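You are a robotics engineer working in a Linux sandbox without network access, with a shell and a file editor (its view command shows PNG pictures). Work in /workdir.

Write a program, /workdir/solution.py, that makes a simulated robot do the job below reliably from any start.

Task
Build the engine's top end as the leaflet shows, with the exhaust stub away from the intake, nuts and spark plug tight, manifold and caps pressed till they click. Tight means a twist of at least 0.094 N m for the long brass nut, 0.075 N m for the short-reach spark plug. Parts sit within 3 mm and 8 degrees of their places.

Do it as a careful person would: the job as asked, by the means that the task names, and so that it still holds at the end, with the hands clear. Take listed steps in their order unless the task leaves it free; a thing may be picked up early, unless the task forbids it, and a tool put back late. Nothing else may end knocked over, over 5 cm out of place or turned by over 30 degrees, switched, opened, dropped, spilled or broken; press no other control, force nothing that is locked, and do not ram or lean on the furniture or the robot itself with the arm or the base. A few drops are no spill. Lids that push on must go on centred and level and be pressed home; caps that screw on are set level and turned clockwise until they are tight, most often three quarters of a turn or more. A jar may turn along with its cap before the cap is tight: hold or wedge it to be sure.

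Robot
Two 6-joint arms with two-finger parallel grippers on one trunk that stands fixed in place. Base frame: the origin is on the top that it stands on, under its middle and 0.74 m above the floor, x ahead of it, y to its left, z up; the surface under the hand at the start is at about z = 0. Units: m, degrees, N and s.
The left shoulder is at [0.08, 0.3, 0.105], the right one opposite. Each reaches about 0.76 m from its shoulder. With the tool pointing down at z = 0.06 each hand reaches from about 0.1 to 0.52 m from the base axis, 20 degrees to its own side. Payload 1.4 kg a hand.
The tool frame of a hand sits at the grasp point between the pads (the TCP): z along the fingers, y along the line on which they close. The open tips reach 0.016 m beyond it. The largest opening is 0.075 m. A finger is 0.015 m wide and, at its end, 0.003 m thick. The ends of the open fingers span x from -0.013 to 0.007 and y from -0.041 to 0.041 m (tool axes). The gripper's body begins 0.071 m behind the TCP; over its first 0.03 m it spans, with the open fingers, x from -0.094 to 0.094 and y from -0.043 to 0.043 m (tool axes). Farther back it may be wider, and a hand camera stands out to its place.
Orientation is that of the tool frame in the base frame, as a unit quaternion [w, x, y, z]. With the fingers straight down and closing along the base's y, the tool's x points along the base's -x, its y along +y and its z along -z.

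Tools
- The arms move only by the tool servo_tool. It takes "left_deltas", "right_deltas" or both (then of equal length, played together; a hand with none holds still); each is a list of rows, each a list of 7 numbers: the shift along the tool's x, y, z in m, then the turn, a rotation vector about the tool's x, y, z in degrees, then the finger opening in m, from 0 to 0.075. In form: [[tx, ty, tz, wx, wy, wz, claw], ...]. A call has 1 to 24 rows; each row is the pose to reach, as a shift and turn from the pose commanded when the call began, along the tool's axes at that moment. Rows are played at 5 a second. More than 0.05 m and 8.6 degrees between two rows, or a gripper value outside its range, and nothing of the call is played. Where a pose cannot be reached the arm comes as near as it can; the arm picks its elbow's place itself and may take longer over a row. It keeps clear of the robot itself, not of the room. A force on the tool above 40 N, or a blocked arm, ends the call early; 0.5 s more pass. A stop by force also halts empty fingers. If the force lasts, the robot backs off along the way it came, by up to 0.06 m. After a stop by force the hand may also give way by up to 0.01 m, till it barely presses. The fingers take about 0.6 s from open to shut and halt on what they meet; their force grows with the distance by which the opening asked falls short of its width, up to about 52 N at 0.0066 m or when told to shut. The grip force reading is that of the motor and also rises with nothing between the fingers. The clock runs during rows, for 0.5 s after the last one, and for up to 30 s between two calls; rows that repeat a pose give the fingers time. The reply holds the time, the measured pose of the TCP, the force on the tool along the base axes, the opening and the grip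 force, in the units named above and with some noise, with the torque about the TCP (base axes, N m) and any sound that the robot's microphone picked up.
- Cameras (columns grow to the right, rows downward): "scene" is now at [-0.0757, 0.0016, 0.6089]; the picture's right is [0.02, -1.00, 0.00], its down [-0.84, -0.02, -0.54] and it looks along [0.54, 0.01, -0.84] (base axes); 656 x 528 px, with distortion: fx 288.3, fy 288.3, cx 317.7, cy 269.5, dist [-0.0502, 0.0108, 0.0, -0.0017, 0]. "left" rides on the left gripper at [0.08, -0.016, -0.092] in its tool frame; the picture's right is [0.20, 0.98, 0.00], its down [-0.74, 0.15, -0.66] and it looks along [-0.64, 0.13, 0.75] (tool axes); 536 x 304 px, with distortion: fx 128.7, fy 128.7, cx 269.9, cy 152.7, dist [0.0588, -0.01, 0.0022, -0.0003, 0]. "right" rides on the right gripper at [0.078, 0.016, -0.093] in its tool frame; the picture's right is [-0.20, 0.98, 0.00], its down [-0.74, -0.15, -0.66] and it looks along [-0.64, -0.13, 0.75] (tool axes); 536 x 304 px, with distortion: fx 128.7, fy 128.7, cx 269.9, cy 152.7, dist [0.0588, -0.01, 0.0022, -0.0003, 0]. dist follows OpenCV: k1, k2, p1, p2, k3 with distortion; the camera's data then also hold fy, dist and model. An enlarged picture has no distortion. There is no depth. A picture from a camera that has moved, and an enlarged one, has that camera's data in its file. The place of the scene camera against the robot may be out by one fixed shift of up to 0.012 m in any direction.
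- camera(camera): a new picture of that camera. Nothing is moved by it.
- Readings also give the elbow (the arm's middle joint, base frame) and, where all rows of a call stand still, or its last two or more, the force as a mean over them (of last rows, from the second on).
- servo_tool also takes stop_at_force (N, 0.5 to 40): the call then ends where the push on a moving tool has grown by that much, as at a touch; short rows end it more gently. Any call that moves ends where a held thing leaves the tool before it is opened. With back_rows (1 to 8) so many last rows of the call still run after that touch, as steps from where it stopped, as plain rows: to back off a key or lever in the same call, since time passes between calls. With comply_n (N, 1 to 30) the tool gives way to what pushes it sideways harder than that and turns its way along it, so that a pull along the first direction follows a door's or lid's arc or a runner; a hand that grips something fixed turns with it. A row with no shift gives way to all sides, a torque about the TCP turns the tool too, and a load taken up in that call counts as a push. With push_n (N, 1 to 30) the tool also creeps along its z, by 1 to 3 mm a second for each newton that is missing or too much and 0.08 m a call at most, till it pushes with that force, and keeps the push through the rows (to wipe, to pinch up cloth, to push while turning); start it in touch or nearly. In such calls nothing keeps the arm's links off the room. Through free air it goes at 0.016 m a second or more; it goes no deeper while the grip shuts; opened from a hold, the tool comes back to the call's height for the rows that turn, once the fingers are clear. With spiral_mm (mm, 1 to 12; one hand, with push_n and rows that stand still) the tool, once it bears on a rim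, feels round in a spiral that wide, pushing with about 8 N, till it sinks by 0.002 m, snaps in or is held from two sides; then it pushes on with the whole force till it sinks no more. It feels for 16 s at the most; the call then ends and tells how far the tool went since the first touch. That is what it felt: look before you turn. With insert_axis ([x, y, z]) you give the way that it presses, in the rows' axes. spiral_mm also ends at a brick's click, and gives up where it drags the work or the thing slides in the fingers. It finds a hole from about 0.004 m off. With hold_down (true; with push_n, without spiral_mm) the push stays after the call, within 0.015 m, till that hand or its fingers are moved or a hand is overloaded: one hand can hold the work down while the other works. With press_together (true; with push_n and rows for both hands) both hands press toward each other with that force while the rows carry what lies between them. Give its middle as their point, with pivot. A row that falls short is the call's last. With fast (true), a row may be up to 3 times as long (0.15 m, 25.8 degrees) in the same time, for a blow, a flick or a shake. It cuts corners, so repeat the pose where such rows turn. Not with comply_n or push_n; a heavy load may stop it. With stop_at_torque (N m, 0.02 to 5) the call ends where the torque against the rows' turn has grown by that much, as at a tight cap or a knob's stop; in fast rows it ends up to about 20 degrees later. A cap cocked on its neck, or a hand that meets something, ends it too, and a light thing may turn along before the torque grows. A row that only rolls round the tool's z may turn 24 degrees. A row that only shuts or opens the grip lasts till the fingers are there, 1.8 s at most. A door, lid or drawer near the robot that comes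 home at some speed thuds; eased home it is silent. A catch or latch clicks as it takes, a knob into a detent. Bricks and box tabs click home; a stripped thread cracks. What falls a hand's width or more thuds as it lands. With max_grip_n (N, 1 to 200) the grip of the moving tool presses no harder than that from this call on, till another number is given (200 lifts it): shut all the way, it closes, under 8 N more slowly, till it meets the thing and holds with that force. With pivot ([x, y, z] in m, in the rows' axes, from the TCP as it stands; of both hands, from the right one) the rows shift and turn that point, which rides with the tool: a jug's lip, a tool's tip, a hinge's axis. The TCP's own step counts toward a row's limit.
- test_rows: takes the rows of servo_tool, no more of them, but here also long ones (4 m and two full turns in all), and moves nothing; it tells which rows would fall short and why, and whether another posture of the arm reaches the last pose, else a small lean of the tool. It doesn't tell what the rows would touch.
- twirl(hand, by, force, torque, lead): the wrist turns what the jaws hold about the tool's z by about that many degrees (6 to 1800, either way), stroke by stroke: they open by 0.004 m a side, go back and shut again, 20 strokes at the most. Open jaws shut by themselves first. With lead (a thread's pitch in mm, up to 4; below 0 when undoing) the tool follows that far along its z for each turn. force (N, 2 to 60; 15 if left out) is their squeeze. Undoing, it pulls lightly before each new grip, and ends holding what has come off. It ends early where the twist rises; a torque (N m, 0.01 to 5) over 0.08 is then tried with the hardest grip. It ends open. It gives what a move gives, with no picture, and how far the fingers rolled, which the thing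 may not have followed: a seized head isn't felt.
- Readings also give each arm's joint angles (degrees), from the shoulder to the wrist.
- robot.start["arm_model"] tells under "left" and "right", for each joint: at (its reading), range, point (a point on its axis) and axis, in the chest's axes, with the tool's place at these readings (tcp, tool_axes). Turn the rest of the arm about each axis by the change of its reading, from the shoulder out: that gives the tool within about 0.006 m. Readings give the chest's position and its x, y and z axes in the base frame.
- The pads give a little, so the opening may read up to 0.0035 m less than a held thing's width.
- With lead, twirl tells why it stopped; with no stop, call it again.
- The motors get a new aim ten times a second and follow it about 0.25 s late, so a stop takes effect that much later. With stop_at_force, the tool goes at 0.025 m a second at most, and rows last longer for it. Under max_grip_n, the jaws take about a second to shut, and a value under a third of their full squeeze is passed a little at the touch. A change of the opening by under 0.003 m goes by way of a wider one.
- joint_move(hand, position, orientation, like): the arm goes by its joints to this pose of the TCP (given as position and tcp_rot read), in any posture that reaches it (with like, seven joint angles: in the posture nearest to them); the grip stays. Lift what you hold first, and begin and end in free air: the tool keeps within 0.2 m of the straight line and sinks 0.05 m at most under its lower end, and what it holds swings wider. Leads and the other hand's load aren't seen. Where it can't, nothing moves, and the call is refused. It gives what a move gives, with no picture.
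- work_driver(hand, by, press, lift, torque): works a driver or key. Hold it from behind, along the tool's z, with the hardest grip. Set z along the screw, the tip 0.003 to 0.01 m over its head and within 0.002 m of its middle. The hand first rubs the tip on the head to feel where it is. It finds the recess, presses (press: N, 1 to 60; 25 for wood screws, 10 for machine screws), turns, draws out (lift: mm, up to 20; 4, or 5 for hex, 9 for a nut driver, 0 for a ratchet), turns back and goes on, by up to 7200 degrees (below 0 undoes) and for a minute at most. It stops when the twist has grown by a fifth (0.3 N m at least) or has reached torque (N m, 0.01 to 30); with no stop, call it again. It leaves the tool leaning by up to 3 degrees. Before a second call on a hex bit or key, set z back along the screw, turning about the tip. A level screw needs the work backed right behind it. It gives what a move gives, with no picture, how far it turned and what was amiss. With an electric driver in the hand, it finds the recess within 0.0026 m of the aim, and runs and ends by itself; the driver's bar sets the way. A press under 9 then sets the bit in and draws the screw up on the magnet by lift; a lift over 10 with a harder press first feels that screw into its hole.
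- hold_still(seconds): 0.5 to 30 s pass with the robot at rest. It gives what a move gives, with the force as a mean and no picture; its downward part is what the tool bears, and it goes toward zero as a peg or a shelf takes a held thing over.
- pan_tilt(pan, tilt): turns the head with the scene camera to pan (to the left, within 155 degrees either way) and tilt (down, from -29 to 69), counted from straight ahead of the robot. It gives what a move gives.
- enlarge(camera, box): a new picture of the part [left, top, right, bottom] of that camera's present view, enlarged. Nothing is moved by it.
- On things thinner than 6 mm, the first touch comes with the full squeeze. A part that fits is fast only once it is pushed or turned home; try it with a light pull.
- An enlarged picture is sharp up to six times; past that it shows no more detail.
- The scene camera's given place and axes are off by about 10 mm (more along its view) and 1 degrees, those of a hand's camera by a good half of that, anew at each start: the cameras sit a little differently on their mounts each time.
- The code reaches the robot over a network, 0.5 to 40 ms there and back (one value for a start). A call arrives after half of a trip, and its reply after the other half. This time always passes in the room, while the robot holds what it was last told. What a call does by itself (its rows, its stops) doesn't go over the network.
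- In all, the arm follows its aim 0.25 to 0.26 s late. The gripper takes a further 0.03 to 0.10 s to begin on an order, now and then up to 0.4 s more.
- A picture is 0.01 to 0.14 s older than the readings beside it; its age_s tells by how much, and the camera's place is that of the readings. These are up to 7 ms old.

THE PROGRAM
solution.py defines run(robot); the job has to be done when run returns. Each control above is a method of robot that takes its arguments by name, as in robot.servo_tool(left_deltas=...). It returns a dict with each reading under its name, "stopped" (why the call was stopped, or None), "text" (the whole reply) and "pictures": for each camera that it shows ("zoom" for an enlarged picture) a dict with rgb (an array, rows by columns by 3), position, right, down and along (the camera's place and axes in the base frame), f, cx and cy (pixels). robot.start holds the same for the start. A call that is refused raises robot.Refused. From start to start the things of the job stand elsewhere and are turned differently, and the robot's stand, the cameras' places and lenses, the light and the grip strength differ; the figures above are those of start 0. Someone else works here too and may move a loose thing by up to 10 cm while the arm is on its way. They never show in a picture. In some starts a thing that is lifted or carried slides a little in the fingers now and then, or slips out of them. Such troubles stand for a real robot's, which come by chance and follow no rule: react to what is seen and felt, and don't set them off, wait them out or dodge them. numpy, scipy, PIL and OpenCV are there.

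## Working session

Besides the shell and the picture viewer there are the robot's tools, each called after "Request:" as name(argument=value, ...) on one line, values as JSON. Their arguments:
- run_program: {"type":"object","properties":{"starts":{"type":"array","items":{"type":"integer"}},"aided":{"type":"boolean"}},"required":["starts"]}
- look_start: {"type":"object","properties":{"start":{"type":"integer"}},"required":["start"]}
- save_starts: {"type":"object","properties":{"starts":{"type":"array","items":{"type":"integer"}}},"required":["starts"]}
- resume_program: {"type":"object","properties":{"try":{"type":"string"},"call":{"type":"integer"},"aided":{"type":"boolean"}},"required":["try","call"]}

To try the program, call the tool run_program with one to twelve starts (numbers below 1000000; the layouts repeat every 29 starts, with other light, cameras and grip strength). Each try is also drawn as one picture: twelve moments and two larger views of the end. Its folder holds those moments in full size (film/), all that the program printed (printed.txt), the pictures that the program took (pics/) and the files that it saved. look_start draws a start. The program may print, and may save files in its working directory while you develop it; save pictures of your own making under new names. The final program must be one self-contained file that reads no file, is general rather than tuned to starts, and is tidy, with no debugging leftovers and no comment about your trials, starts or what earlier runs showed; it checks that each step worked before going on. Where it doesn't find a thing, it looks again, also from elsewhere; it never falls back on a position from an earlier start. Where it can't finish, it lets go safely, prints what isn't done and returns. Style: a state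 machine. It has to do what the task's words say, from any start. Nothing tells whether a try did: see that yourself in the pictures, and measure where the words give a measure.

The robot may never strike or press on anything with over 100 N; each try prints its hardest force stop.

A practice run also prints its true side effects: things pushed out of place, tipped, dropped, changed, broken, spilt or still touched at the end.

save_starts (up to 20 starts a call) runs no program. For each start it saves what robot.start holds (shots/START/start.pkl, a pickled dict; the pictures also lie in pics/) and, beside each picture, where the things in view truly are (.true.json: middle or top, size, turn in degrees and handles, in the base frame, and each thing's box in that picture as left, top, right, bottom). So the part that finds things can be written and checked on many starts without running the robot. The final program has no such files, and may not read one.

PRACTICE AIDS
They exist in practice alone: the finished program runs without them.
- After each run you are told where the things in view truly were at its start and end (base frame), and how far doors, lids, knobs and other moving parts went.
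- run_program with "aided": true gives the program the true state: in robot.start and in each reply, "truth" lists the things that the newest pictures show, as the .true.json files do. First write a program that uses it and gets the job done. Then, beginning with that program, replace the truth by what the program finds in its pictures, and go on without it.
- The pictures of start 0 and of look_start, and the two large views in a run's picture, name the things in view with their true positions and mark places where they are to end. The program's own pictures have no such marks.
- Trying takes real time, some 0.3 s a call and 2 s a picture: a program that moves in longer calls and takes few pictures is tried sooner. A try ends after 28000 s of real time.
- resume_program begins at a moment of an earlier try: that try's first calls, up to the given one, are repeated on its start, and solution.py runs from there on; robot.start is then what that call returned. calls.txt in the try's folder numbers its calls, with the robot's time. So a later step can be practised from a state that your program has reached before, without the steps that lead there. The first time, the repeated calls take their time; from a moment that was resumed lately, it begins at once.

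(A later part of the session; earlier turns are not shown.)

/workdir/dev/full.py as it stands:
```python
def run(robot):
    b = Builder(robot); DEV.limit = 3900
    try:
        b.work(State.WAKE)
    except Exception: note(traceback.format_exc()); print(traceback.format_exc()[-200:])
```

```bash
cd /workdir && sed -i 's/3900/4800/' dev/full.py && python3 build.py dev/full.py && cat src/j_handling.py && cat dev/header.py
```

```text
2740 lines


# ---------------------------------------------------------------- handling a part

def zoom_for(kind):
    return min(520.0, 12000 / kind.radius)


def coil(radius, count):
    """Level steps along a spiral that widens to a radius."""
    return [radius * ((k + 1) / count) ** 0.7 * turn(2, 54 * k)[:2, 0] for k in range(count)]


def inspect(arm):
    """Measures how the held part sits in the fingers."""
    world, kind = arm.world, arm.held.kind
    middle = apply(arm.tool @ arm.grip, kind.middle)
    views = arm.rig.onlookers(arm, middle - (0, 0, 15), kind.radius + 20)
    views.append(arm.look(middle - (0, 0, 8), zoom_for(kind)))
    anchor(world, views[-1], arm.camera_pose)
    T = arm.tool @ arm.grip
    spread = spread_in(arm.tool, (2, 0.25, 2, 0.4, 4, 0.4))
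    guesses = [about(T, kind.middle)(np.r_[0, 0, 0, tilt * arm.tool[:3, 1]]) for tilt in (0, -8, 8, -18, 18)]
    guesses = [T, follow(views[-1], kind, guesses, spread, world.bodies(), 8, views[-1].T[:3, 2])[1]]
    guesses += [shift(*depth * unit(middle - views[-1].eye)) @ guesses[1] for depth in (-9, -4, 4, 9)]
    spins = range(0, kind.period, 15) if kind.facets < kind.period <= 180 else [0]
    spread = spread + spread_in(T, (0, 0, 0, 0, 0, 8 if len(spins) > 1 else 0))
    score, T = max((match(views, kind, guess, spread, world.bodies(), 7) for guess in guesses), key=lambda e: e[0])
    score, T = max((match(views, kind, T @ turn(2, spin), spread, world.bodies()) for spin in spins), key=lambda e: e[0])
    note("inspect", score, [match([view], kind, T, spread / 99, world.bodies())[0] for view in views], gap(arm.grip, inv(arm.tool) @ T))  #D
    mark_part(views, kind, T)  #D
    if score < TRACE:
        raise Setback("the part doesn't show in the fingers")
    arm.grip = inv(arm.tool) @ facing_right(views, kind, T, world.bodies(), 10)


def height_on_guide(world, views, part, seat, entry):
    """How well the pictures show the part over its seat, and how high."""
    kind, others, heights = part.kind, world.bodies(but=part), np.arange(0, entry + 3, 1.5)
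    rough = np.zeros(len(heights))
    for (k, height), view in itertools.product(enumerate(heights), views):
        T, small = shift(z=height) @ seat, view.halved(1 if kind.radius > 30 else 0)
        points, along = outline(kind.shape, T, view.eye, others + view.near, 120)
        if len(points):
            rough[k] += len(points) * peak(small.slide(*small.trace(inv(view.T) @ T, points, along), 2))[0]
    spread = (1, 1, 2, 3, 3, 2) if kind.height < 4 else (0.5, 0.5, 2, 1, 1, 10 if kind.period == 60 else 2)
    found = []
    for height, spin in itertools.product({0, *heights[np.argsort(rough)[-3:]]}, (0, 20, 40) if kind.period == 60 else [0]):
        score, T = match(views, kind, shift(z=height) @ seat @ turn(2, spin), spread, others, 6)
        score *= max(likeness(view, kind, T, others + view.near) for view in views)
        found.append((score - 0.04 * max(0.0, norm(gap(seat, T)[:2]) - 1.2), T))
    score, T = max(found, key=lambda each: each[0])
    note("check", kind.name, score, [match([view], kind, T, [0.1] * 6, others)[0] for view in views], gap(seat, T), "home", found[0][0])  #D
    mark_part(views, kind, T)  #D
    return score, T[2, 3] - seat[2, 3]


class Fitter:
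    """Moves a held part along and about the upright line through its seat."""

    def __init__(self, arm, step, placing):
        self.arm, self.step, self.placing, self.seat = arm, step, placing, placing.seat
        self.aside = np.zeros(2)

    def tool(self, height, aside=(0, 0), yaw=0.0):
        return shift(*(self.aside + aside), height) @ self.seat @ turn(2, yaw) @ inv(self.arm.grip)

    @property
    def hover(self):
        return self.tool(self.step.entry + Placing.ABOVE)

    @property
    def offset(self):
        """Where the part is against its seat."""
        return gap(self.seat, self.arm.tool @ self.arm.grip)

    def feel(self, radius, force):
        """Feels round in a widening spiral with a push that comes and goes, so that the part doesn't stick. A part
        that fits only one way round is twisted to and fro."""
        arm, kind, height = self.arm, self.step.kind, self.offset[2]
        twist = math.degrees(0.4 * radius / kind.radius) if kind.period >= 180 else 0
        poses = [self.tool(height, aside, twist * math.sin(0.63 * k)) for k, aside in enumerate(coil(radius, 22))]
        pushes = [-0.5, force] * 11 + [force / 2] * 2
        arm.play([arm.bearing(T, push) for T, push in zip(poses + [self.tool(height - 1)] * 2, pushes)])

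    def enter(self, radius):
        """Lowers the part onto its guide, and feels for it that far round where it lands beside it."""
        arm, entry, thread = self.arm, self.step.entry, self.step.thread
        inside = entry - (0.55 * (entry - thread.depth) if thread else 3.5)
        arm.move(self.tool(entry - 5), 3)
        note("peck", self.offset, "sunk", entry - self.offset[2])  #D
        if self.offset[2] > inside:
            self.feel(radius, 4)
            note("stir", self.offset, "sunk", entry - self.offset[2])  #D
        if self.offset[2] > inside or self.astray or self.step.kind in (DOWEL, WASHER) and not self.captive():
            return False
        self.aside = self.offset[:2] * (1.0 if thread else 0.0)
        return True

    def captive(self):
        """Whether a stud holds the part back when it is tugged to both sides."""
        across, height, ends = unit(self.arm.tool[:2, 1]), self.offset[2], []
        for way in (9, -9):
            self.arm.play([self.arm.told(self.tool(height - 1, way * across))] * 2)
            ends.append(self.offset[:2] @ across)
        self.arm.move(self.tool(height, 1.5 * across))
        note("tug", ends[0] - ends[1], self.offset)  #D
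        return ends[0] - ends[1] < 10

    @property
    def astray(self):
        return norm(self.offset[:2]) > (4 if self.step.kind.radius < 30 else 6)

    def lower(self, goal, enough):
        """Slides the part toward a height till it is low enough, and shakes it where it sticks. Gives its height."""
        arm, stuck = self.arm, 0
        while self.offset[2] > enough and stuck < 5:
            before = self.offset[2]
            if stuck:
                self.feel(2.2 + stuck / 2, 3.5 + stuck / 2)
            else:
                arm.move(self.tool(max(goal, before - 14)), 7)
            note("lower", stuck, self.offset)  #D
            if self.astray:
                return math.inf
            stuck = 0 if self.offset[2] < before - (1.5 if stuck else 3) else stuck + (2 if before < self.step.slide[2] else 1)
        return self.offset[2]

    # -- parts that click

    @property
    def clicked(self):
        sounds = [sound for sound in self.arm.rig.heard if sound in ("snap", "click", "pop")]
        return bool(sounds) and sounds[-1] != "pop"

    def press(self, height):
        """Presses ever harder with the fingertips on the part, which stands free at a height, till it clicks."""
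        arm, tool = self.arm, self.tool(0)
        tip = apply(tool, (np.clip(-100 * tool[2, 0], -5.5, 5.5), 0, TIP - 1))
        tool = shift(*apply(self.seat, (0, 0, height + self.step.kind.height)) - tip) @ tool
        arm.jaws(self.step.tips)
        arm.settle(shift(z=5) @ tool, 0.8, 2.0, 3)
        arm.move(shift(z=-2) @ tool, 4)
        for force in (6, 10, 14, 18, 22):
            if not self.clicked:
                arm.play(arm.rows([arm.bearing(tool, force)], 6, 3))
                note("press", force, gap(tool, arm.tool))  #D
        arm.play(arm.rows([arm.told(tool), arm.told(shift(z=8) @ tool)], 6, 3))
        return self.clicked

    # -- parts that screw

    @property
    def firm(self):
        """Whether the part sits well enough in the fingers to be screwed down."""
        hold, grip = self.step.kind.holds[0], self.arm.grip
        return bite(apply(grip, np.linspace((0, 0, hold.bottom), (0, 0, hold.top)))) > 2.8 and tilt_of(grip) > 127

    @property
    def stroke(self):
        """The yaws from and to which the hand turns, where possible a whole number of flats apart."""
        back, forth = self.placing.swing
        slack = (back + forth) % 60 if back + forth > 120 else 0
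        return back - slack / 2, slack / 2 - forth

    def arc(self, height, start, end, step, push=0.0):
        yaws = np.linspace(start, end, 1 + math.ceil(abs(end - start) / step + 1e-3))[1:]
        return [self.arm.bearing(self.tool(height, yaw=yaw), push) for yaw in yaws]

    def engage(self):
        """Turns the part onto its thread, and tries with a light pull whether it has taken."""
        arm, end = self.arm, self.stroke[1]
        arm.play(self.arc(self.offset[2], 0, end, 7.5, 3), max_grip_n=25)
        height = self.offset[2]
        arm.play([arm.told(self.tool(height + lift, yaw=end)) for lift in (3, 6, 6)])
        note("pull", height, self.offset, arm.opening)  #D
        taken = self.offset[2] < min(height + 3.5, self.step.thread.depth + 4.5)
        arm.play([arm.told(self.tool(self.offset[2] if taken else self.step.entry + 6, yaw=end))])
        return taken

    def swing_back(self, height, yaw, turning=(), **options):
        """After the rows that turn, opens the fingers and takes them back to the start of a stroke."""
        arm, start = self.arm, self.stroke[0]
        path = [*turning, turning[-1] if turning else arm.aim, *self.arc(height, yaw, start, 21)]
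        arm.play(path, [0] * len(turning) + [self.placing.opening] * (len(path) - len(turning)), fast=True, **options)
        left = gap(arm.tool, self.tool(height, yaw=start))[:3]
        arm.trim = np.clip(arm.trim + 0.5 * left, -8, 8)
        note("swung", height, left, arm.trim)  #D

    def run_down(self, height):
        """Spins the part down from a height, with a grip so light that it slips round it on the seat."""
        (start, end), pitch = self.stroke, self.step.thread.pitch
        self.swing_back(height, self.offset[5])
        while height > -0.1 * pitch:
            height -= pitch * (start - end) / 360
            turning = self.arc(height, start, end, 18)
            self.swing_back(height, end, [self.arm.aim, *turning, turning[-1]], max_grip_n=9)

    def tighten(self):
        """One stroke with the squeeze under which the part's corners force the fingers apart at twice the twist
        that is asked for. Gives whether they did."""
        arm, (start, end), flats = self.arm, self.stroke, self.step.kind.holds[0].width
        arm.jaws(0, max_grip_n=2.1 * self.step.thread.tight / (0.65 * flats / 1000))
        narrowest = arm.opening
        for yaw in np.arange(start, end + 11, -12):
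            arm.play(self.arc(0, yaw, yaw - 12, 7))
            note("tighten", arm.opening, "lag", self.offset[5] - yaw + 12, "Mz", arm.rig.readings[arm.hand + "_ft_torque"][2], self.offset[:3])  #D
            narrowest = min(narrowest, arm.opening)
            if arm.opening > narrowest + 0.06 * flats and narrowest > flats - 3:
                return True
        self.swing_back(0, end)
        return False
import os
os.environ['OMP_NUM_THREADS'] = '1'; os.environ['OPENBLAS_NUM_THREADS'] = '1'
import pickle, time, re, traceback, io
import numpy as np, cv2
class DEV:
    n = 0; t = 0.0; marks = 0; cpu = time.process_time(); wall = time.time(); truth = None
    m = re.search(r'start(\d+)', os.getcwd()); start = int(m.group(1)) if m else -1
    out = None; limit = 1500
def _fmt(a):
    if isinstance(a, np.ndarray) or isinstance(a, (list, tuple)) and len(a) and isinstance(a[0], (float, np.floating)):
        return '[' + ' '.join('%.1f' % x if abs(x) >= 10 else '%.2f' % x for x in np.ravel(a)) + ']'
    return '%.2f' % a if isinstance(a, (float, np.floating)) else str(a)
def note(*a, file='notes.txt'):
    line = '%d %.0fs ' % (DEV.n, DEV.t) + ' '.join(map(_fmt, a))
    if DEV.out: return DEV.out(line)
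    with open(file, 'a') as f: f.write(line + '\n')
KNOWN = ('time', 'left_', 'right_', 'chest', 'head', 'left joints allow', 'right joints allow')
def called(name, args, r):
    DEV.n += 1; DEV.marks = 0; DEV.t = r.get('time', DEV.t)
    if r.get('pictures'): DEV.truth = r.get('truth')
    h = 'left' if 'left_deltas' in args else 'right'
    if 'time' in r:
        extra = [l for l in r['text'].split('\n') if not l.startswith(KNOWN + ('heard',))]
        keys = {k: v for k, v in r.items() if not k.startswith(KNOWN + ('text', 'pictures', 'truth')) and v and k != 'stops so far' and not k.startswith('stopped in')}
        note(name, h, len(args.get(h + '_deltas', [])), {k: v for k, v in args.items() if 'deltas' not in k}, 1000 * np.array(r[h + '_position']), 'F', np.array(r[h + '_contact_force']),
             'M', np.array(r[h + '_ft_torque']), 'w', 1000 * r[h + '_grip_width'], r[h + '_grasp_force'], 'wall %d cpu %d' % (time.time() - DEV.wall, time.process_time() - DEV.cpu), file='log.txt')
        if keys: note('!!', keys)
def mark(view, points, tag=''):
    if DEV.out: return
    k = 2
    if getattr(view, '_im', None) is None:
        view._im = cv2.resize(view.rgb[:, :, ::-1], None, fx=k, fy=k, interpolation=cv2.INTER_CUBIC); view._k = 0
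    col = [(0, 255, 0), (0, 0, 255), (255, 0, 255), (255, 255, 0)][view._k % 4]; view._k += 1
    for u, v in (view.project(points) + 0.5) * k - 0.5:
        if 0 <= u < k * view.width - 1 and 0 <= v < k * view.height - 1: view._im[int(v):int(v) + 2, int(u):int(u) + 2] = col
    cv2.putText(view._im, str(view.number), (4, 22), 0, 0.8, (255, 255, 255), 2)
    os.makedirs('/workdir/marks/' + os.path.basename(os.getcwd()), exist_ok=True)
    cv2.imwrite('/workdir/marks/%s/%04d.jpg' % (os.path.basename(os.getcwd()), view.number), view._im, [1, 90])
TRUE = {'dowel': 'hollow', 'nut': 'long', 'washer': 'thick', 'base gasket': 'green', 'head gasket': 'copper', 'cylinder': 'finned', 'head': 'cylinder', 'suppressor cap': 'orange', 'reed valve': 'reed', 'spark plug': 'short', 'manifold': 'intake', 'red cap': 'red'}
def mark_part(views, kind, T):
    ts = [(apply(DEV.world.base, 1000 * np.array(t['centre'])) - apply(T, kind.middle), t) for t in DEV.truth or [] if t['name'].startswith(TRUE[kind.name])]
    if ts:
        d, t = min(ts, key=lambda e: norm(e[0])); note('   truth-est', d, 'z', 1000 * np.array(t['foot_top_z']), 'tilt', t['tilt'], 'yaw', t['yaw'])
    for view in views: mark(view, apply(T, outline(kind.shape, T, view.eye, [b for b in view.near if b[0] is not kind.shape], most=260)[0]))
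def _names():
    g = globals(); d = {k: v for k, v in g.items() if isinstance(v, (Kind, Shape)) or isinstance(v, type) and v.__module__ == Kind.__module__}
    d.update({'step%d' % i: s for i, s in enumerate(STEPS)}); return d
def snapshot(builder, state):
    DEV.world = builder.world
    if time.time() - DEV.wall > DEV.limit or os.path.exists('/workdir/STOP'): raise TimeoutError('dev limit')
    note('==', state.name, builder.todo[0].kind.name if builder.todo else '')
    ids = {id(v): k for k, v in _names().items()}; ids[id(builder.rig.robot)] = 'robot'
    class P(pickle.Pickler):
        def persistent_id(self, o): return 'none' if isinstance(o, np.ndarray) and o.nbytes > 400000 else ids.get(id(o))
    d = '/workdir/marks/' + os.path.basename(os.getcwd()); os.makedirs(d, exist_ok=True)
    with open('%s/%04d_%s.pkl' % (d, DEV.n, state.name), 'wb') as f: P(f).dump((builder, state.name, DEV.n))
def restore(robot, run, n, state=''):
    import glob
    names = _names(); names['robot'] = robot; names['none'] = None
    class U(pickle.Unpickler):
        def persistent_load(self, k): return names[k]
    builder, state, DEV.n = U(open(sorted(glob.glob('/workdir/marks/%s/%04d_%s*.pkl' % (run, n, state)), key=os.path.getmtime)[0], 'rb')).load()
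    return builder, State[state]
```

Request:
run_program(starts=[20,21,22,23,24,25,26,27], aided=false)

```text
start 20: the program ran to its end; ended at 1010 s after 522 calls; force stops 0; side effects: none; picture: runs/032_start20/film.png
truly, at the start (base frame, m): hollow dowel middle [0.32, -0.417, 0.01], turned 175.0 degrees; hollow dowel middle [0.179, -0.056, 0.01], turned 134.0 degrees; green base gasket middle [0.257, 0.23, 0.018], turned -90.0 degrees; finned cylinder middle [0.436, 0.046, 0.028], turned -126.0 degrees; copper head gasket middle [0.288, 0.327, 0.016], turned -97.0 degrees; cylinder head middle [0.433, 0.317, 0.012], turned -118.0 degrees; thick head washer middle [0.345, 0.357, 0.019], turned -90.0 degrees; thick head washer middle [0.345, 0.309, 0.019], turned -90.0 degrees; thick head washer middle [0.329, 0.249, 0.011], turned -91.0 degrees; thick head washer middle [0.333, 0.213, 0.011], turned -92.0 degrees; reed valve middle [0.455, -0.096, 0.018], turned 76.0 degrees; long brass nut middle [0.312, 0.113, 0.017], turned 34.0 degrees; long brass nut middle [0.339, -0.273, 0.018], turned -162.0 degrees; long brass nut middle [0.449, -0.175, 0.009], turned -122.0 degrees; long brass nut middle [0.476, -0.287, 0.009], turned 69.0 degrees; short-reach spark plug middle [0.37, -0.326, 0.043], turned 154.0 degrees
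truly, at the end (base frame, m): green base gasket middle [0.31, 0.056, 0.085], turned -90.0 degrees; finned cylinder middle [0.311, 0.063, 0.113], turned -91.0 degrees; copper head gasket middle [0.31, 0.055, 0.142], turned -90.0 degrees; cylinder head middle [0.311, 0.055, 0.154], turned 90.0 degrees; thick head washer middle [0.33, 0.03, 0.168], turned 152.0 degrees; thick head washer middle [0.29, 0.081, 0.168], turned 153.0 degrees; thick head washer middle [0.331, 0.081, 0.168], turned -68.0 degrees; thick head washer middle [0.29, 0.029, 0.168], turned -113.0 degrees; reed valve middle [0.455, -0.096, 0.018], turned 76.0 degrees; long brass nut middle [0.312, 0.113, 0.017], turned 34.0 degrees; long brass nut middle [0.33, 0.081, 0.178], turned -55.0 degrees; long brass nut middle [0.33, 0.029, 0.178], turned -122.0 degrees; long brass nut middle [0.29, 0.081, 0.178], turned 135.0 degrees; short-reach spark plug middle [0.37, -0.326, 0.043], turned 154.0 degrees; orange suppressor cap middle [0.094, -0.089, 0.022], turned 38.0 degrees; intake manifold middle [0.344, -0.109, 0.017], turned -16.0 degrees
Not done (the part is nowhere to be seen): nut, spark plug, suppressor cap, reed valve, manifold, red cap

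start 21: the program ran to its end; ended at 1153 s after 600 calls; force stops 0; side effects: none; picture: runs/032_start21/film.png
truly, at the start (base frame, m): hollow dowel middle [0.429, -0.385, 0.01], turned 160.0 degrees; green base gasket middle [0.257, 0.13, 0.018], turned -90.0 degrees; finned cylinder middle [0.431, 0.047, 0.028], turned -30.0 degrees; copper head gasket middle [0.258, 0.24, 0.018], turned -90.0 degrees; cylinder head middle [0.484, 0.317, 0.012], turned 101.0 degrees; thick head washer middle [0.333, 0.247, 0.011], turned -91.0 degrees; thick head washer middle [0.345, 0.209, 0.019], turned -90.0 degrees; thick head washer middle [0.332, 0.145, 0.011], turned -84.0 degrees; thick head washer middle [0.345, 0.113, 0.019], turned -90.0 degrees; reed valve middle [0.314, -0.24, 0.027], turned -43.0 degrees; long brass nut middle [0.467, -0.048, 0.009], turned 8.0 degrees; long brass nut middle [0.525, -0.316, 0.009], turned -131.0 degrees; long brass nut middle [0.443, -0.21, 0.009], turned -140.0 degrees; long brass nut middle [0.462, -0.152, 0.009], turned 23.0 degrees; short-reach spark plug middle [0.416, -0.063, 0.034], turned 172.0 degrees; orange suppressor cap middle [0.098, -0.173, 0.022], turned -167.0 degrees
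truly, at the end (base frame, m): green base gasket middle [0.31, -0.045, 0.085], turned -90.0 degrees; finned cylinder middle [0.31, -0.038, 0.113], turned -90.0 degrees; copper head gasket middle [0.31, -0.044, 0.142], turned -90.0 degrees; cylinder head middle [0.311, -0.045, 0.154], turned 90.0 degrees; thick head washer middle [0.29, -0.071, 0.168], turned -131.0 degrees; thick head washer middle [0.291, -0.019, 0.168], turned -61.0 degrees; thick head washer middle [0.33, -0.019, 0.168], turned -114.0 degrees; thick head washer middle [0.33, -0.071, 0.168], turned -47.0 degrees; reed valve middle [0.314, -0.24, 0.027], turned -43.0 degrees; long brass nut middle [0.29, -0.071, 0.178], turned -13.0 degrees; long brass nut middle [0.33, -0.019, 0.178], turned -133.0 degrees; long brass nut middle [0.33, -0.071, 0.178], turned -122.0 degrees; long brass nut middle [0.29, -0.019, 0.178], turned 9.0 degrees; short-reach spark plug middle [0.416, -0.063, 0.034], turned 172.0 degrees; orange suppressor cap middle [0.098, -0.173, 0.022], turned -167.0 degrees; intake manifold middle [0.156, -0.083, 0.017], turned 138.0 degrees
Not done (the part is nowhere to be seen): spark plug, suppressor cap, reed valve, manifold, red cap

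start 22: the program ran to its end; ended at 1590 s after 870 calls; force stops 0; side effects: none; picture: runs/032_start22/film.png
truly, at the start (base frame, m): hollow dowel middle [0.403, 0.254, 0.01], turned 150.0 degrees; hollow dowel middle [0.265, -0.055, 0.01], turned -125.0 degrees; green base gasket middle [0.257, 0.28, 0.018], turned -90.0 degrees; finned cylinder middle [0.364, 0.514, 0.028], turned 23.0 degrees; copper head gasket middle [0.269, 0.386, 0.018], turned -93.0 degrees; cylinder head middle [0.578, 0.348, 0.012], turned 0.0 degrees; thick head washer middle [0.333, 0.42, 0.011], turned -95.0 degrees; thick head washer middle [0.335, 0.365, 0.015], turned -91.0 degrees; thick head washer middle [0.312, 0.268, 0.011], turned -94.0 degrees; thick head washer middle [0.345, 0.263, 0.019], turned -90.0 degrees; reed valve middle [0.164, 0.011, 0.018], turned 39.0 degrees; long brass nut middle [0.463, -0.206, 0.009], turned 41.0 degrees; long brass nut middle [0.167, 0.068, 0.009], turned -61.0 degrees; long brass nut middle [0.387, -0.325, 0.009], turned -77.0 degrees; long brass nut middle [0.091, 0.031, 0.009], turned 139.0 degrees; short-reach spark plug middle [0.276, 0.039, 0.042], turned 28.0 degrees
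truly, at the end (base frame, m): hollow dowel middle [0.29, 0.131, 0.089], turned 38.0 degrees; hollow dowel middle [0.33, 0.079, 0.089], turned -72.0 degrees; green base gasket middle [0.31, 0.105, 0.085], turned -91.0 degrees; finned cylinder middle [0.31, 0.112, 0.113], turned -90.0 degrees; copper head gasket middle [0.31, 0.105, 0.142], turned -89.0 degrees; cylinder head middle [0.311, 0.105, 0.154], turned -90.0 degrees; thick head washer middle [0.33, 0.131, 0.168], turned -175.0 degrees; thick head washer middle [0.29, 0.079, 0.168], turned -115.0 degrees; thick head washer middle [0.29, 0.132, 0.168], turned -125.0 degrees; thick head washer middle [0.33, 0.08, 0.168], turned -45.0 degrees; long brass nut middle [0.33, 0.131, 0.178], turned 65.0 degrees; long brass nut middle [0.33, 0.079, 0.178], turned -32.0 degrees; long brass nut middle [0.29, 0.079, 0.178], turned -54.0 degrees; long brass nut middle [0.29, 0.131, 0.178], turned 158.0 degrees; short-reach spark plug middle [0.311, 0.105, 0.188], turned -135.0 degrees; orange suppressor cap middle [0.311, 0.105, 0.206], turned 93.0 degrees

start 23: the program ran to its end; ended at 149 s after 102 calls; force stops 0; side effects: none; picture: runs/032_start23/film.png
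truly, at the start (base frame, m): hollow dowel middle [0.416, 0.138, 0.01], turned 93.0 degrees; hollow dowel middle [0.464, 0.084, 0.01], turned 118.0 degrees; green base gasket middle [0.283, 0.282, 0.018], turned -88.0 degrees; finned cylinder middle [0.452, 0.279, 0.028], turned -70.0 degrees; copper head gasket middle [0.272, 0.386, 0.018], turned -97.0 degrees; cylinder head middle [0.174, 0.163, 0.012], turned -47.0 degrees; thick head washer middle [0.345, 0.407, 0.019], turned -90.0 degrees; thick head washer middle [0.345, 0.359, 0.019], turned -90.0 degrees; thick head washer middle [0.345, 0.311, 0.019], turned -90.0 degrees; thick head washer middle [0.345, 0.263, 0.019], turned -90.0 degrees; reed valve middle [0.526, -0.217, 0.018], turned -155.0 degrees; long brass nut middle [0.26, -0.137, 0.018], turned 175.0 degrees; long brass nut middle [0.321, -0.348, 0.009], turned 62.0 degrees; long brass nut middle [0.407, -0.061, 0.009], turned 146.0 degrees; long brass nut middle [0.135, -0.173, 0.009], turned 162.0 degrees; short-reach spark plug middle [0.203, -0.014, 0.034], turned 47.0 degrees
truly, at the end (base frame, m): hollow dowel middle [0.416, 0.138, 0.01], turned 93.0 degrees; hollow dowel middle [0.33, 0.079, 0.089], turned 154.0 degrees; green base gasket middle [0.283, 0.282, 0.018], turned -88.0 degrees; finned cylinder middle [0.452, 0.279, 0.028], turned -70.0 degrees; copper head gasket middle [0.272, 0.386, 0.018], turned -97.0 degrees; cylinder head middle [0.174, 0.163, 0.012], turned -47.0 degrees; thick head washer middle [0.345, 0.407, 0.019], turned -90.0 degrees; thick head washer middle [0.345, 0.359, 0.019], turned -90.0 degrees; thick head washer middle [0.345, 0.311, 0.019], turned -90.0 degrees; thick head washer middle [0.345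, 0.263, 0.019], turned -90.0 degrees; reed valve middle [0.526, -0.217, 0.018], turned -155.0 degrees; long brass nut middle [0.26, -0.137, 0.018], turned 175.0 degrees; long brass nut middle [0.321, -0.348, 0.009], turned 62.0 degrees; long brass nut middle [0.407, -0.061, 0.009], turned 146.0 degrees; long brass nut middle [0.135, -0.173, 0.009], turned 162.0 degrees; short-reach spark plug middle [0.203, -0.014, 0.034], turned 47.0 degrees
Not done (the part is nowhere to be seen): dowel, base gasket, cylinder, head gasket, head, washer, washer, washer, washer, nut, nut, nut, nut, spark plug, suppressor cap, reed valve, manifold, red cap

start 24: the program ran to its end; ended at 1406 s after 778 calls; force stops 0; side effects: none; picture: runs/032_start24/film.png
truly, at the start (base frame, m): hollow dowel middle [0.367, 0.053, 0.01], turned -77.0 degrees; hollow dowel middle [0.373, -0.357, 0.01], turned 74.0 degrees; green base gasket middle [0.23, 0.282, 0.018], turned -87.0 degrees; finned cylinder middle [0.061, 0.127, 0.028], turned -144.0 degrees; copper head gasket middle [0.226, 0.382, 0.018], turned -85.0 degrees; cylinder head middle [0.364, 0.45, 0.012], turned -166.0 degrees; thick head washer middle [0.295, 0.407, 0.019], turned -90.0 degrees; thick head washer middle [0.281, 0.36, 0.011], turned -91.0 degrees; thick head washer middle [0.295, 0.311, 0.019], turned -90.0 degrees; thick head washer middle [0.295, 0.263, 0.019], turned -90.0 degrees; reed valve middle [0.192, -0.039, 0.018], turned -160.0 degrees; long brass nut middle [0.402, -0.177, 0.009], turned -126.0 degrees; long brass nut middle [0.399, 0.124, 0.009], turned -66.0 degrees; long brass nut middle [0.154, 0.111, 0.009], turned 162.0 degrees; long brass nut middle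 [0.245, -0.248, 0.018], turned 53.0 degrees; short-reach spark plug middle [0.45, 0.114, 0.034], turned -9.0 degrees
truly, at the end (base frame, m): hollow dowel middle [0.24, 0.131, 0.089], turned 4.0 degrees; finned cylinder middle [0.26, 0.112, 0.113], turned -91.0 degrees; copper head gasket middle [0.26, 0.105, 0.142], turned 89.0 degrees; cylinder head middle [0.26, 0.105, 0.154], turned 89.0 degrees; thick head washer middle [0.281, 0.079, 0.168], turned 134.0 degrees; thick head washer middle [0.24, 0.08, 0.168], turned -160.0 degrees; thick head washer middle [0.28, 0.132, 0.168], turned 150.0 degrees; thick head washer middle [0.241, 0.131, 0.168], turned -47.0 degrees; long brass nut middle [0.28, 0.131, 0.178], turned -117.0 degrees; long brass nut middle [0.24, 0.131, 0.178], turned -36.0 degrees; long brass nut middle [0.28, 0.079, 0.178], turned -160.0 degrees; long brass nut middle [0.24, 0.079, 0.178], turned 121.0 degrees; short-reach spark plug middle [0.26, 0.105, 0.188], turned -19.0 degrees; orange suppressor cap middle [0.26, 0.105, 0.206], turned 74.0 degrees; intake manifold middle [0.26, 0.023, 0.091], turned -124.0 degrees; red dust cap middle [0.26, 0.023, 0.105], turned 125.0 degrees

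start 25: the program ran to its end; ended at 931 s after 538 calls; force stops 0; side effects: none; picture: runs/032_start25/film.png
truly, at the start (base frame, m): hollow dowel middle [0.501, -0.358, 0.01], turned -11.0 degrees; hollow dowel middle [0.245, -0.217, 0.019], turned 126.0 degrees; green base gasket middle [0.257, 0.18, 0.018], turned -90.0 degrees; finned cylinder middle [0.431, 0.201, 0.028], turned 107.0 degrees; copper head gasket middle [0.287, 0.286, 0.018], turned -95.0 degrees; cylinder head middle [0.433, 0.069, 0.012], turned 141.0 degrees; thick head washer middle [0.345, 0.307, 0.019], turned -90.0 degrees; thick head washer middle [0.345, 0.259, 0.019], turned -90.0 degrees; thick head washer middle [0.345, 0.211, 0.019], turned -90.0 degrees; thick head washer middle [0.345, 0.163, 0.019], turned -90.0 degrees; reed valve middle [0.36, -0.135, 0.011], turned 167.0 degrees; long brass nut middle [0.268, -0.256, 0.018], turned 35.0 degrees; long brass nut middle [0.436, -0.211, 0.009], turned 154.0 degrees; long brass nut middle [0.251, -0.402, 0.007], turned 177.0 degrees; long brass nut middle [0.161, -0.328, 0.009], turned 153.0 degrees; short-reach spark plug middle [0.189, -0.229, 0.034], turned -111.0 degrees
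truly, at the end (base frame, m): green base gasket middle [0.31, 0.006, 0.085], turned -90.0 degrees; finned cylinder middle [0.311, 0.013, 0.113], turned -90.0 degrees; copper head gasket middle [0.31, 0.005, 0.142], turned 90.0 degrees; cylinder head middle [0.31, 0.006, 0.154], turned 90.0 degrees; thick head washer middle [0.29, -0.02, 0.168], turned -2.0 degrees; thick head washer middle [0.331, 0.031, 0.168], turned -44.0 degrees; thick head washer middle [0.291, 0.031, 0.168], turned -27.0 degrees; thick head washer middle [0.33, -0.021, 0.168], turned -47.0 degrees; reed valve middle [0.36, -0.135, 0.011], turned 167.0 degrees; long brass nut middle [0.29, 0.031, 0.178], turned 13.0 degrees; long brass nut middle [0.33, -0.021, 0.178], turned 174.0 degrees; long brass nut middle [0.33, 0.031, 0.178], turned -101.0 degrees; long brass nut middle [0.161, -0.328, 0.009], turned 153.0 degrees; short-reach spark plug middle [0.189, -0.229, 0.034], turned -111.0 degrees; orange suppressor cap middle [0.156, -0.051, 0.022], turned 151.0 degrees; intake manifold middle [0.417, -0.147, 0.017], turned 10.0 degrees
Not done (the part is nowhere to be seen): nut, spark plug, suppressor cap, reed valve, manifold, red cap

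start 26: the program ran to its end; ended at 897 s after 494 calls; force stops 0; side effects: none; picture: runs/032_start26/film.png
truly, at the start (base frame, m): hollow dowel middle [0.345, -0.253, 0.019], turned 140.0 degrees; hollow dowel middle [0.094, -0.126, 0.01], turned 90.0 degrees; green base gasket middle [0.27, 0.234, 0.018], turned -85.0 degrees; finned cylinder middle [0.416, 0.317, 0.028], turned 101.0 degrees; copper head gasket middle [0.263, 0.339, 0.018], turned -88.0 degrees; cylinder head middle [0.447, -0.041, 0.012], turned -168.0 degrees; thick head washer middle [0.33, 0.345, 0.011], turned -89.0 degrees; thick head washer middle [0.345, 0.309, 0.019], turned -90.0 degrees; thick head washer middle [0.345, 0.261, 0.019], turned -90.0 degrees; thick head washer middle [0.345, 0.213, 0.019], turned -90.0 degrees; reed valve middle [0.177, -0.129, 0.018], turned -94.0 degrees; long brass nut middle [0.215, -0.007, 0.009], turned -79.0 degrees; long brass nut middle [0.427, -0.144, 0.009], turned -176.0 degrees; long brass nut middle [0.347, -0.047, 0.017], turned 118.0 degrees; long brass nut middle [0.518, -0.301, 0.009], turned 110.0 degrees; short-reach spark plug middle [0.417, -0.389, 0.034], turned -93.0 degrees
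truly, at the end (base frame, m): green base gasket middle [0.311, 0.055, 0.085], turned -90.0 degrees; finned cylinder middle [0.31, 0.062, 0.113], turned -90.0 degrees; copper head gasket middle [0.31, 0.055, 0.142], turned 90.0 degrees; cylinder head middle [0.31, 0.055, 0.154], turned 90.0 degrees; thick head washer middle [0.29, 0.03, 0.168], turned -155.0 degrees; thick head washer middle [0.29, 0.082, 0.168], turned -31.0 degrees; thick head washer middle [0.33, 0.081, 0.168], turned -44.0 degrees; thick head washer middle [0.33, 0.03, 0.168], turned -38.0 degrees; reed valve middle [0.177, -0.129, 0.018], turned -94.0 degrees; long brass nut middle [0.33, 0.029, 0.178], turned -93.0 degrees; long brass nut middle [0.29, 0.081, 0.178], turned -167.0 degrees; long brass nut middle [0.33, 0.081, 0.178], turned 125.0 degrees; short-reach spark plug middle [0.417, -0.389, 0.034], turned -93.0 degrees; orange suppressor cap middle [0.433, -0.312, 0.022], turned -60.0 degrees; intake manifold middle [0.456, -0.225, 0.017], turned 9.0 degrees; red dust cap middle [0.267, -0.428, 0.006], turned 168.0 degrees
Not done (the part is nowhere to be seen): nut, spark plug, suppressor cap, reed valve, manifold, red cap

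start 27: the program ran to its end; ended at 959 s after 550 calls; force stops 0; side effects: none; picture: runs/032_start27/film.png
truly, at the start (base frame, m): hollow dowel middle [0.248, -0.014, 0.018], turned -37.0 degrees; hollow dowel middle [0.494, -0.155, 0.01], turned 98.0 degrees; green base gasket middle [0.287, 0.189, 0.017], turned -81.0 degrees; finned cylinder middle [0.465, 0.106, 0.028], turned 55.0 degrees; copper head gasket middle [0.258, 0.29, 0.018], turned -90.0 degrees; cylinder head middle [0.089, 0.126, 0.012], turned -163.0 degrees; thick head washer middle [0.345, 0.307, 0.019], turned -90.0 degrees; thick head washer middle [0.345, 0.243, 0.019], turned -91.0 degrees; thick head washer middle [0.345, 0.207, 0.019], turned -92.0 degrees; thick head washer middle [0.345, 0.163, 0.019], turned -90.0 degrees; reed valve middle [0.161, -0.109, 0.018], turned -88.0 degrees; long brass nut middle [0.337, -0.166, 0.009], turned -97.0 degrees; long brass nut middle [0.472, -0.363, 0.009], turned 173.0 degrees; long brass nut middle [0.214, -0.137, 0.009], turned -140.0 degrees; long brass nut middle [0.361, -0.459, 0.009], turned 51.0 degrees; short-reach spark plug middle [0.496, -0.315, 0.034], turned -20.0 degrees
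truly, at the end (base frame, m): green base gasket middle [0.31, 0.005, 0.085], turned -91.0 degrees; finned cylinder middle [0.31, 0.012, 0.113], turned -91.0 degrees; copper head gasket middle [0.31, 0.005, 0.142], turned -90.0 degrees; cylinder head middle [0.31, 0.005, 0.154], turned -90.0 degrees; thick head washer middle [0.29, -0.021, 0.168], turned 120.0 degrees; thick head washer middle [0.29, 0.031, 0.168], turned -46.0 degrees; thick head washer middle [0.33, -0.021, 0.168], turned -63.0 degrees; thick head washer middle [0.33, 0.031, 0.168], turned -43.0 degrees; reed valve middle [0.161, -0.109, 0.018], turned -88.0 degrees; long brass nut middle [0.33, -0.021, 0.178], turned -124.0 degrees; long brass nut middle [0.33, 0.031, 0.178], turned -130.0 degrees; long brass nut middle [0.29, 0.031, 0.178], turned -169.0 degrees; long brass nut middle [0.361, -0.459, 0.009], turned 51.0 degrees; short-reach spark plug middle [0.496, -0.315, 0.034], turned -20.0 degrees; orange suppressor cap middle [0.184, -0.02, 0.022], turned 147.0 degrees; intake manifold middle [0.398, -0.034, 0.017], turned -132.0 degrees
Not done (the part is nowhere to be seen): nut, spark plug, suppressor cap, reed valve, manifold, red cap
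```

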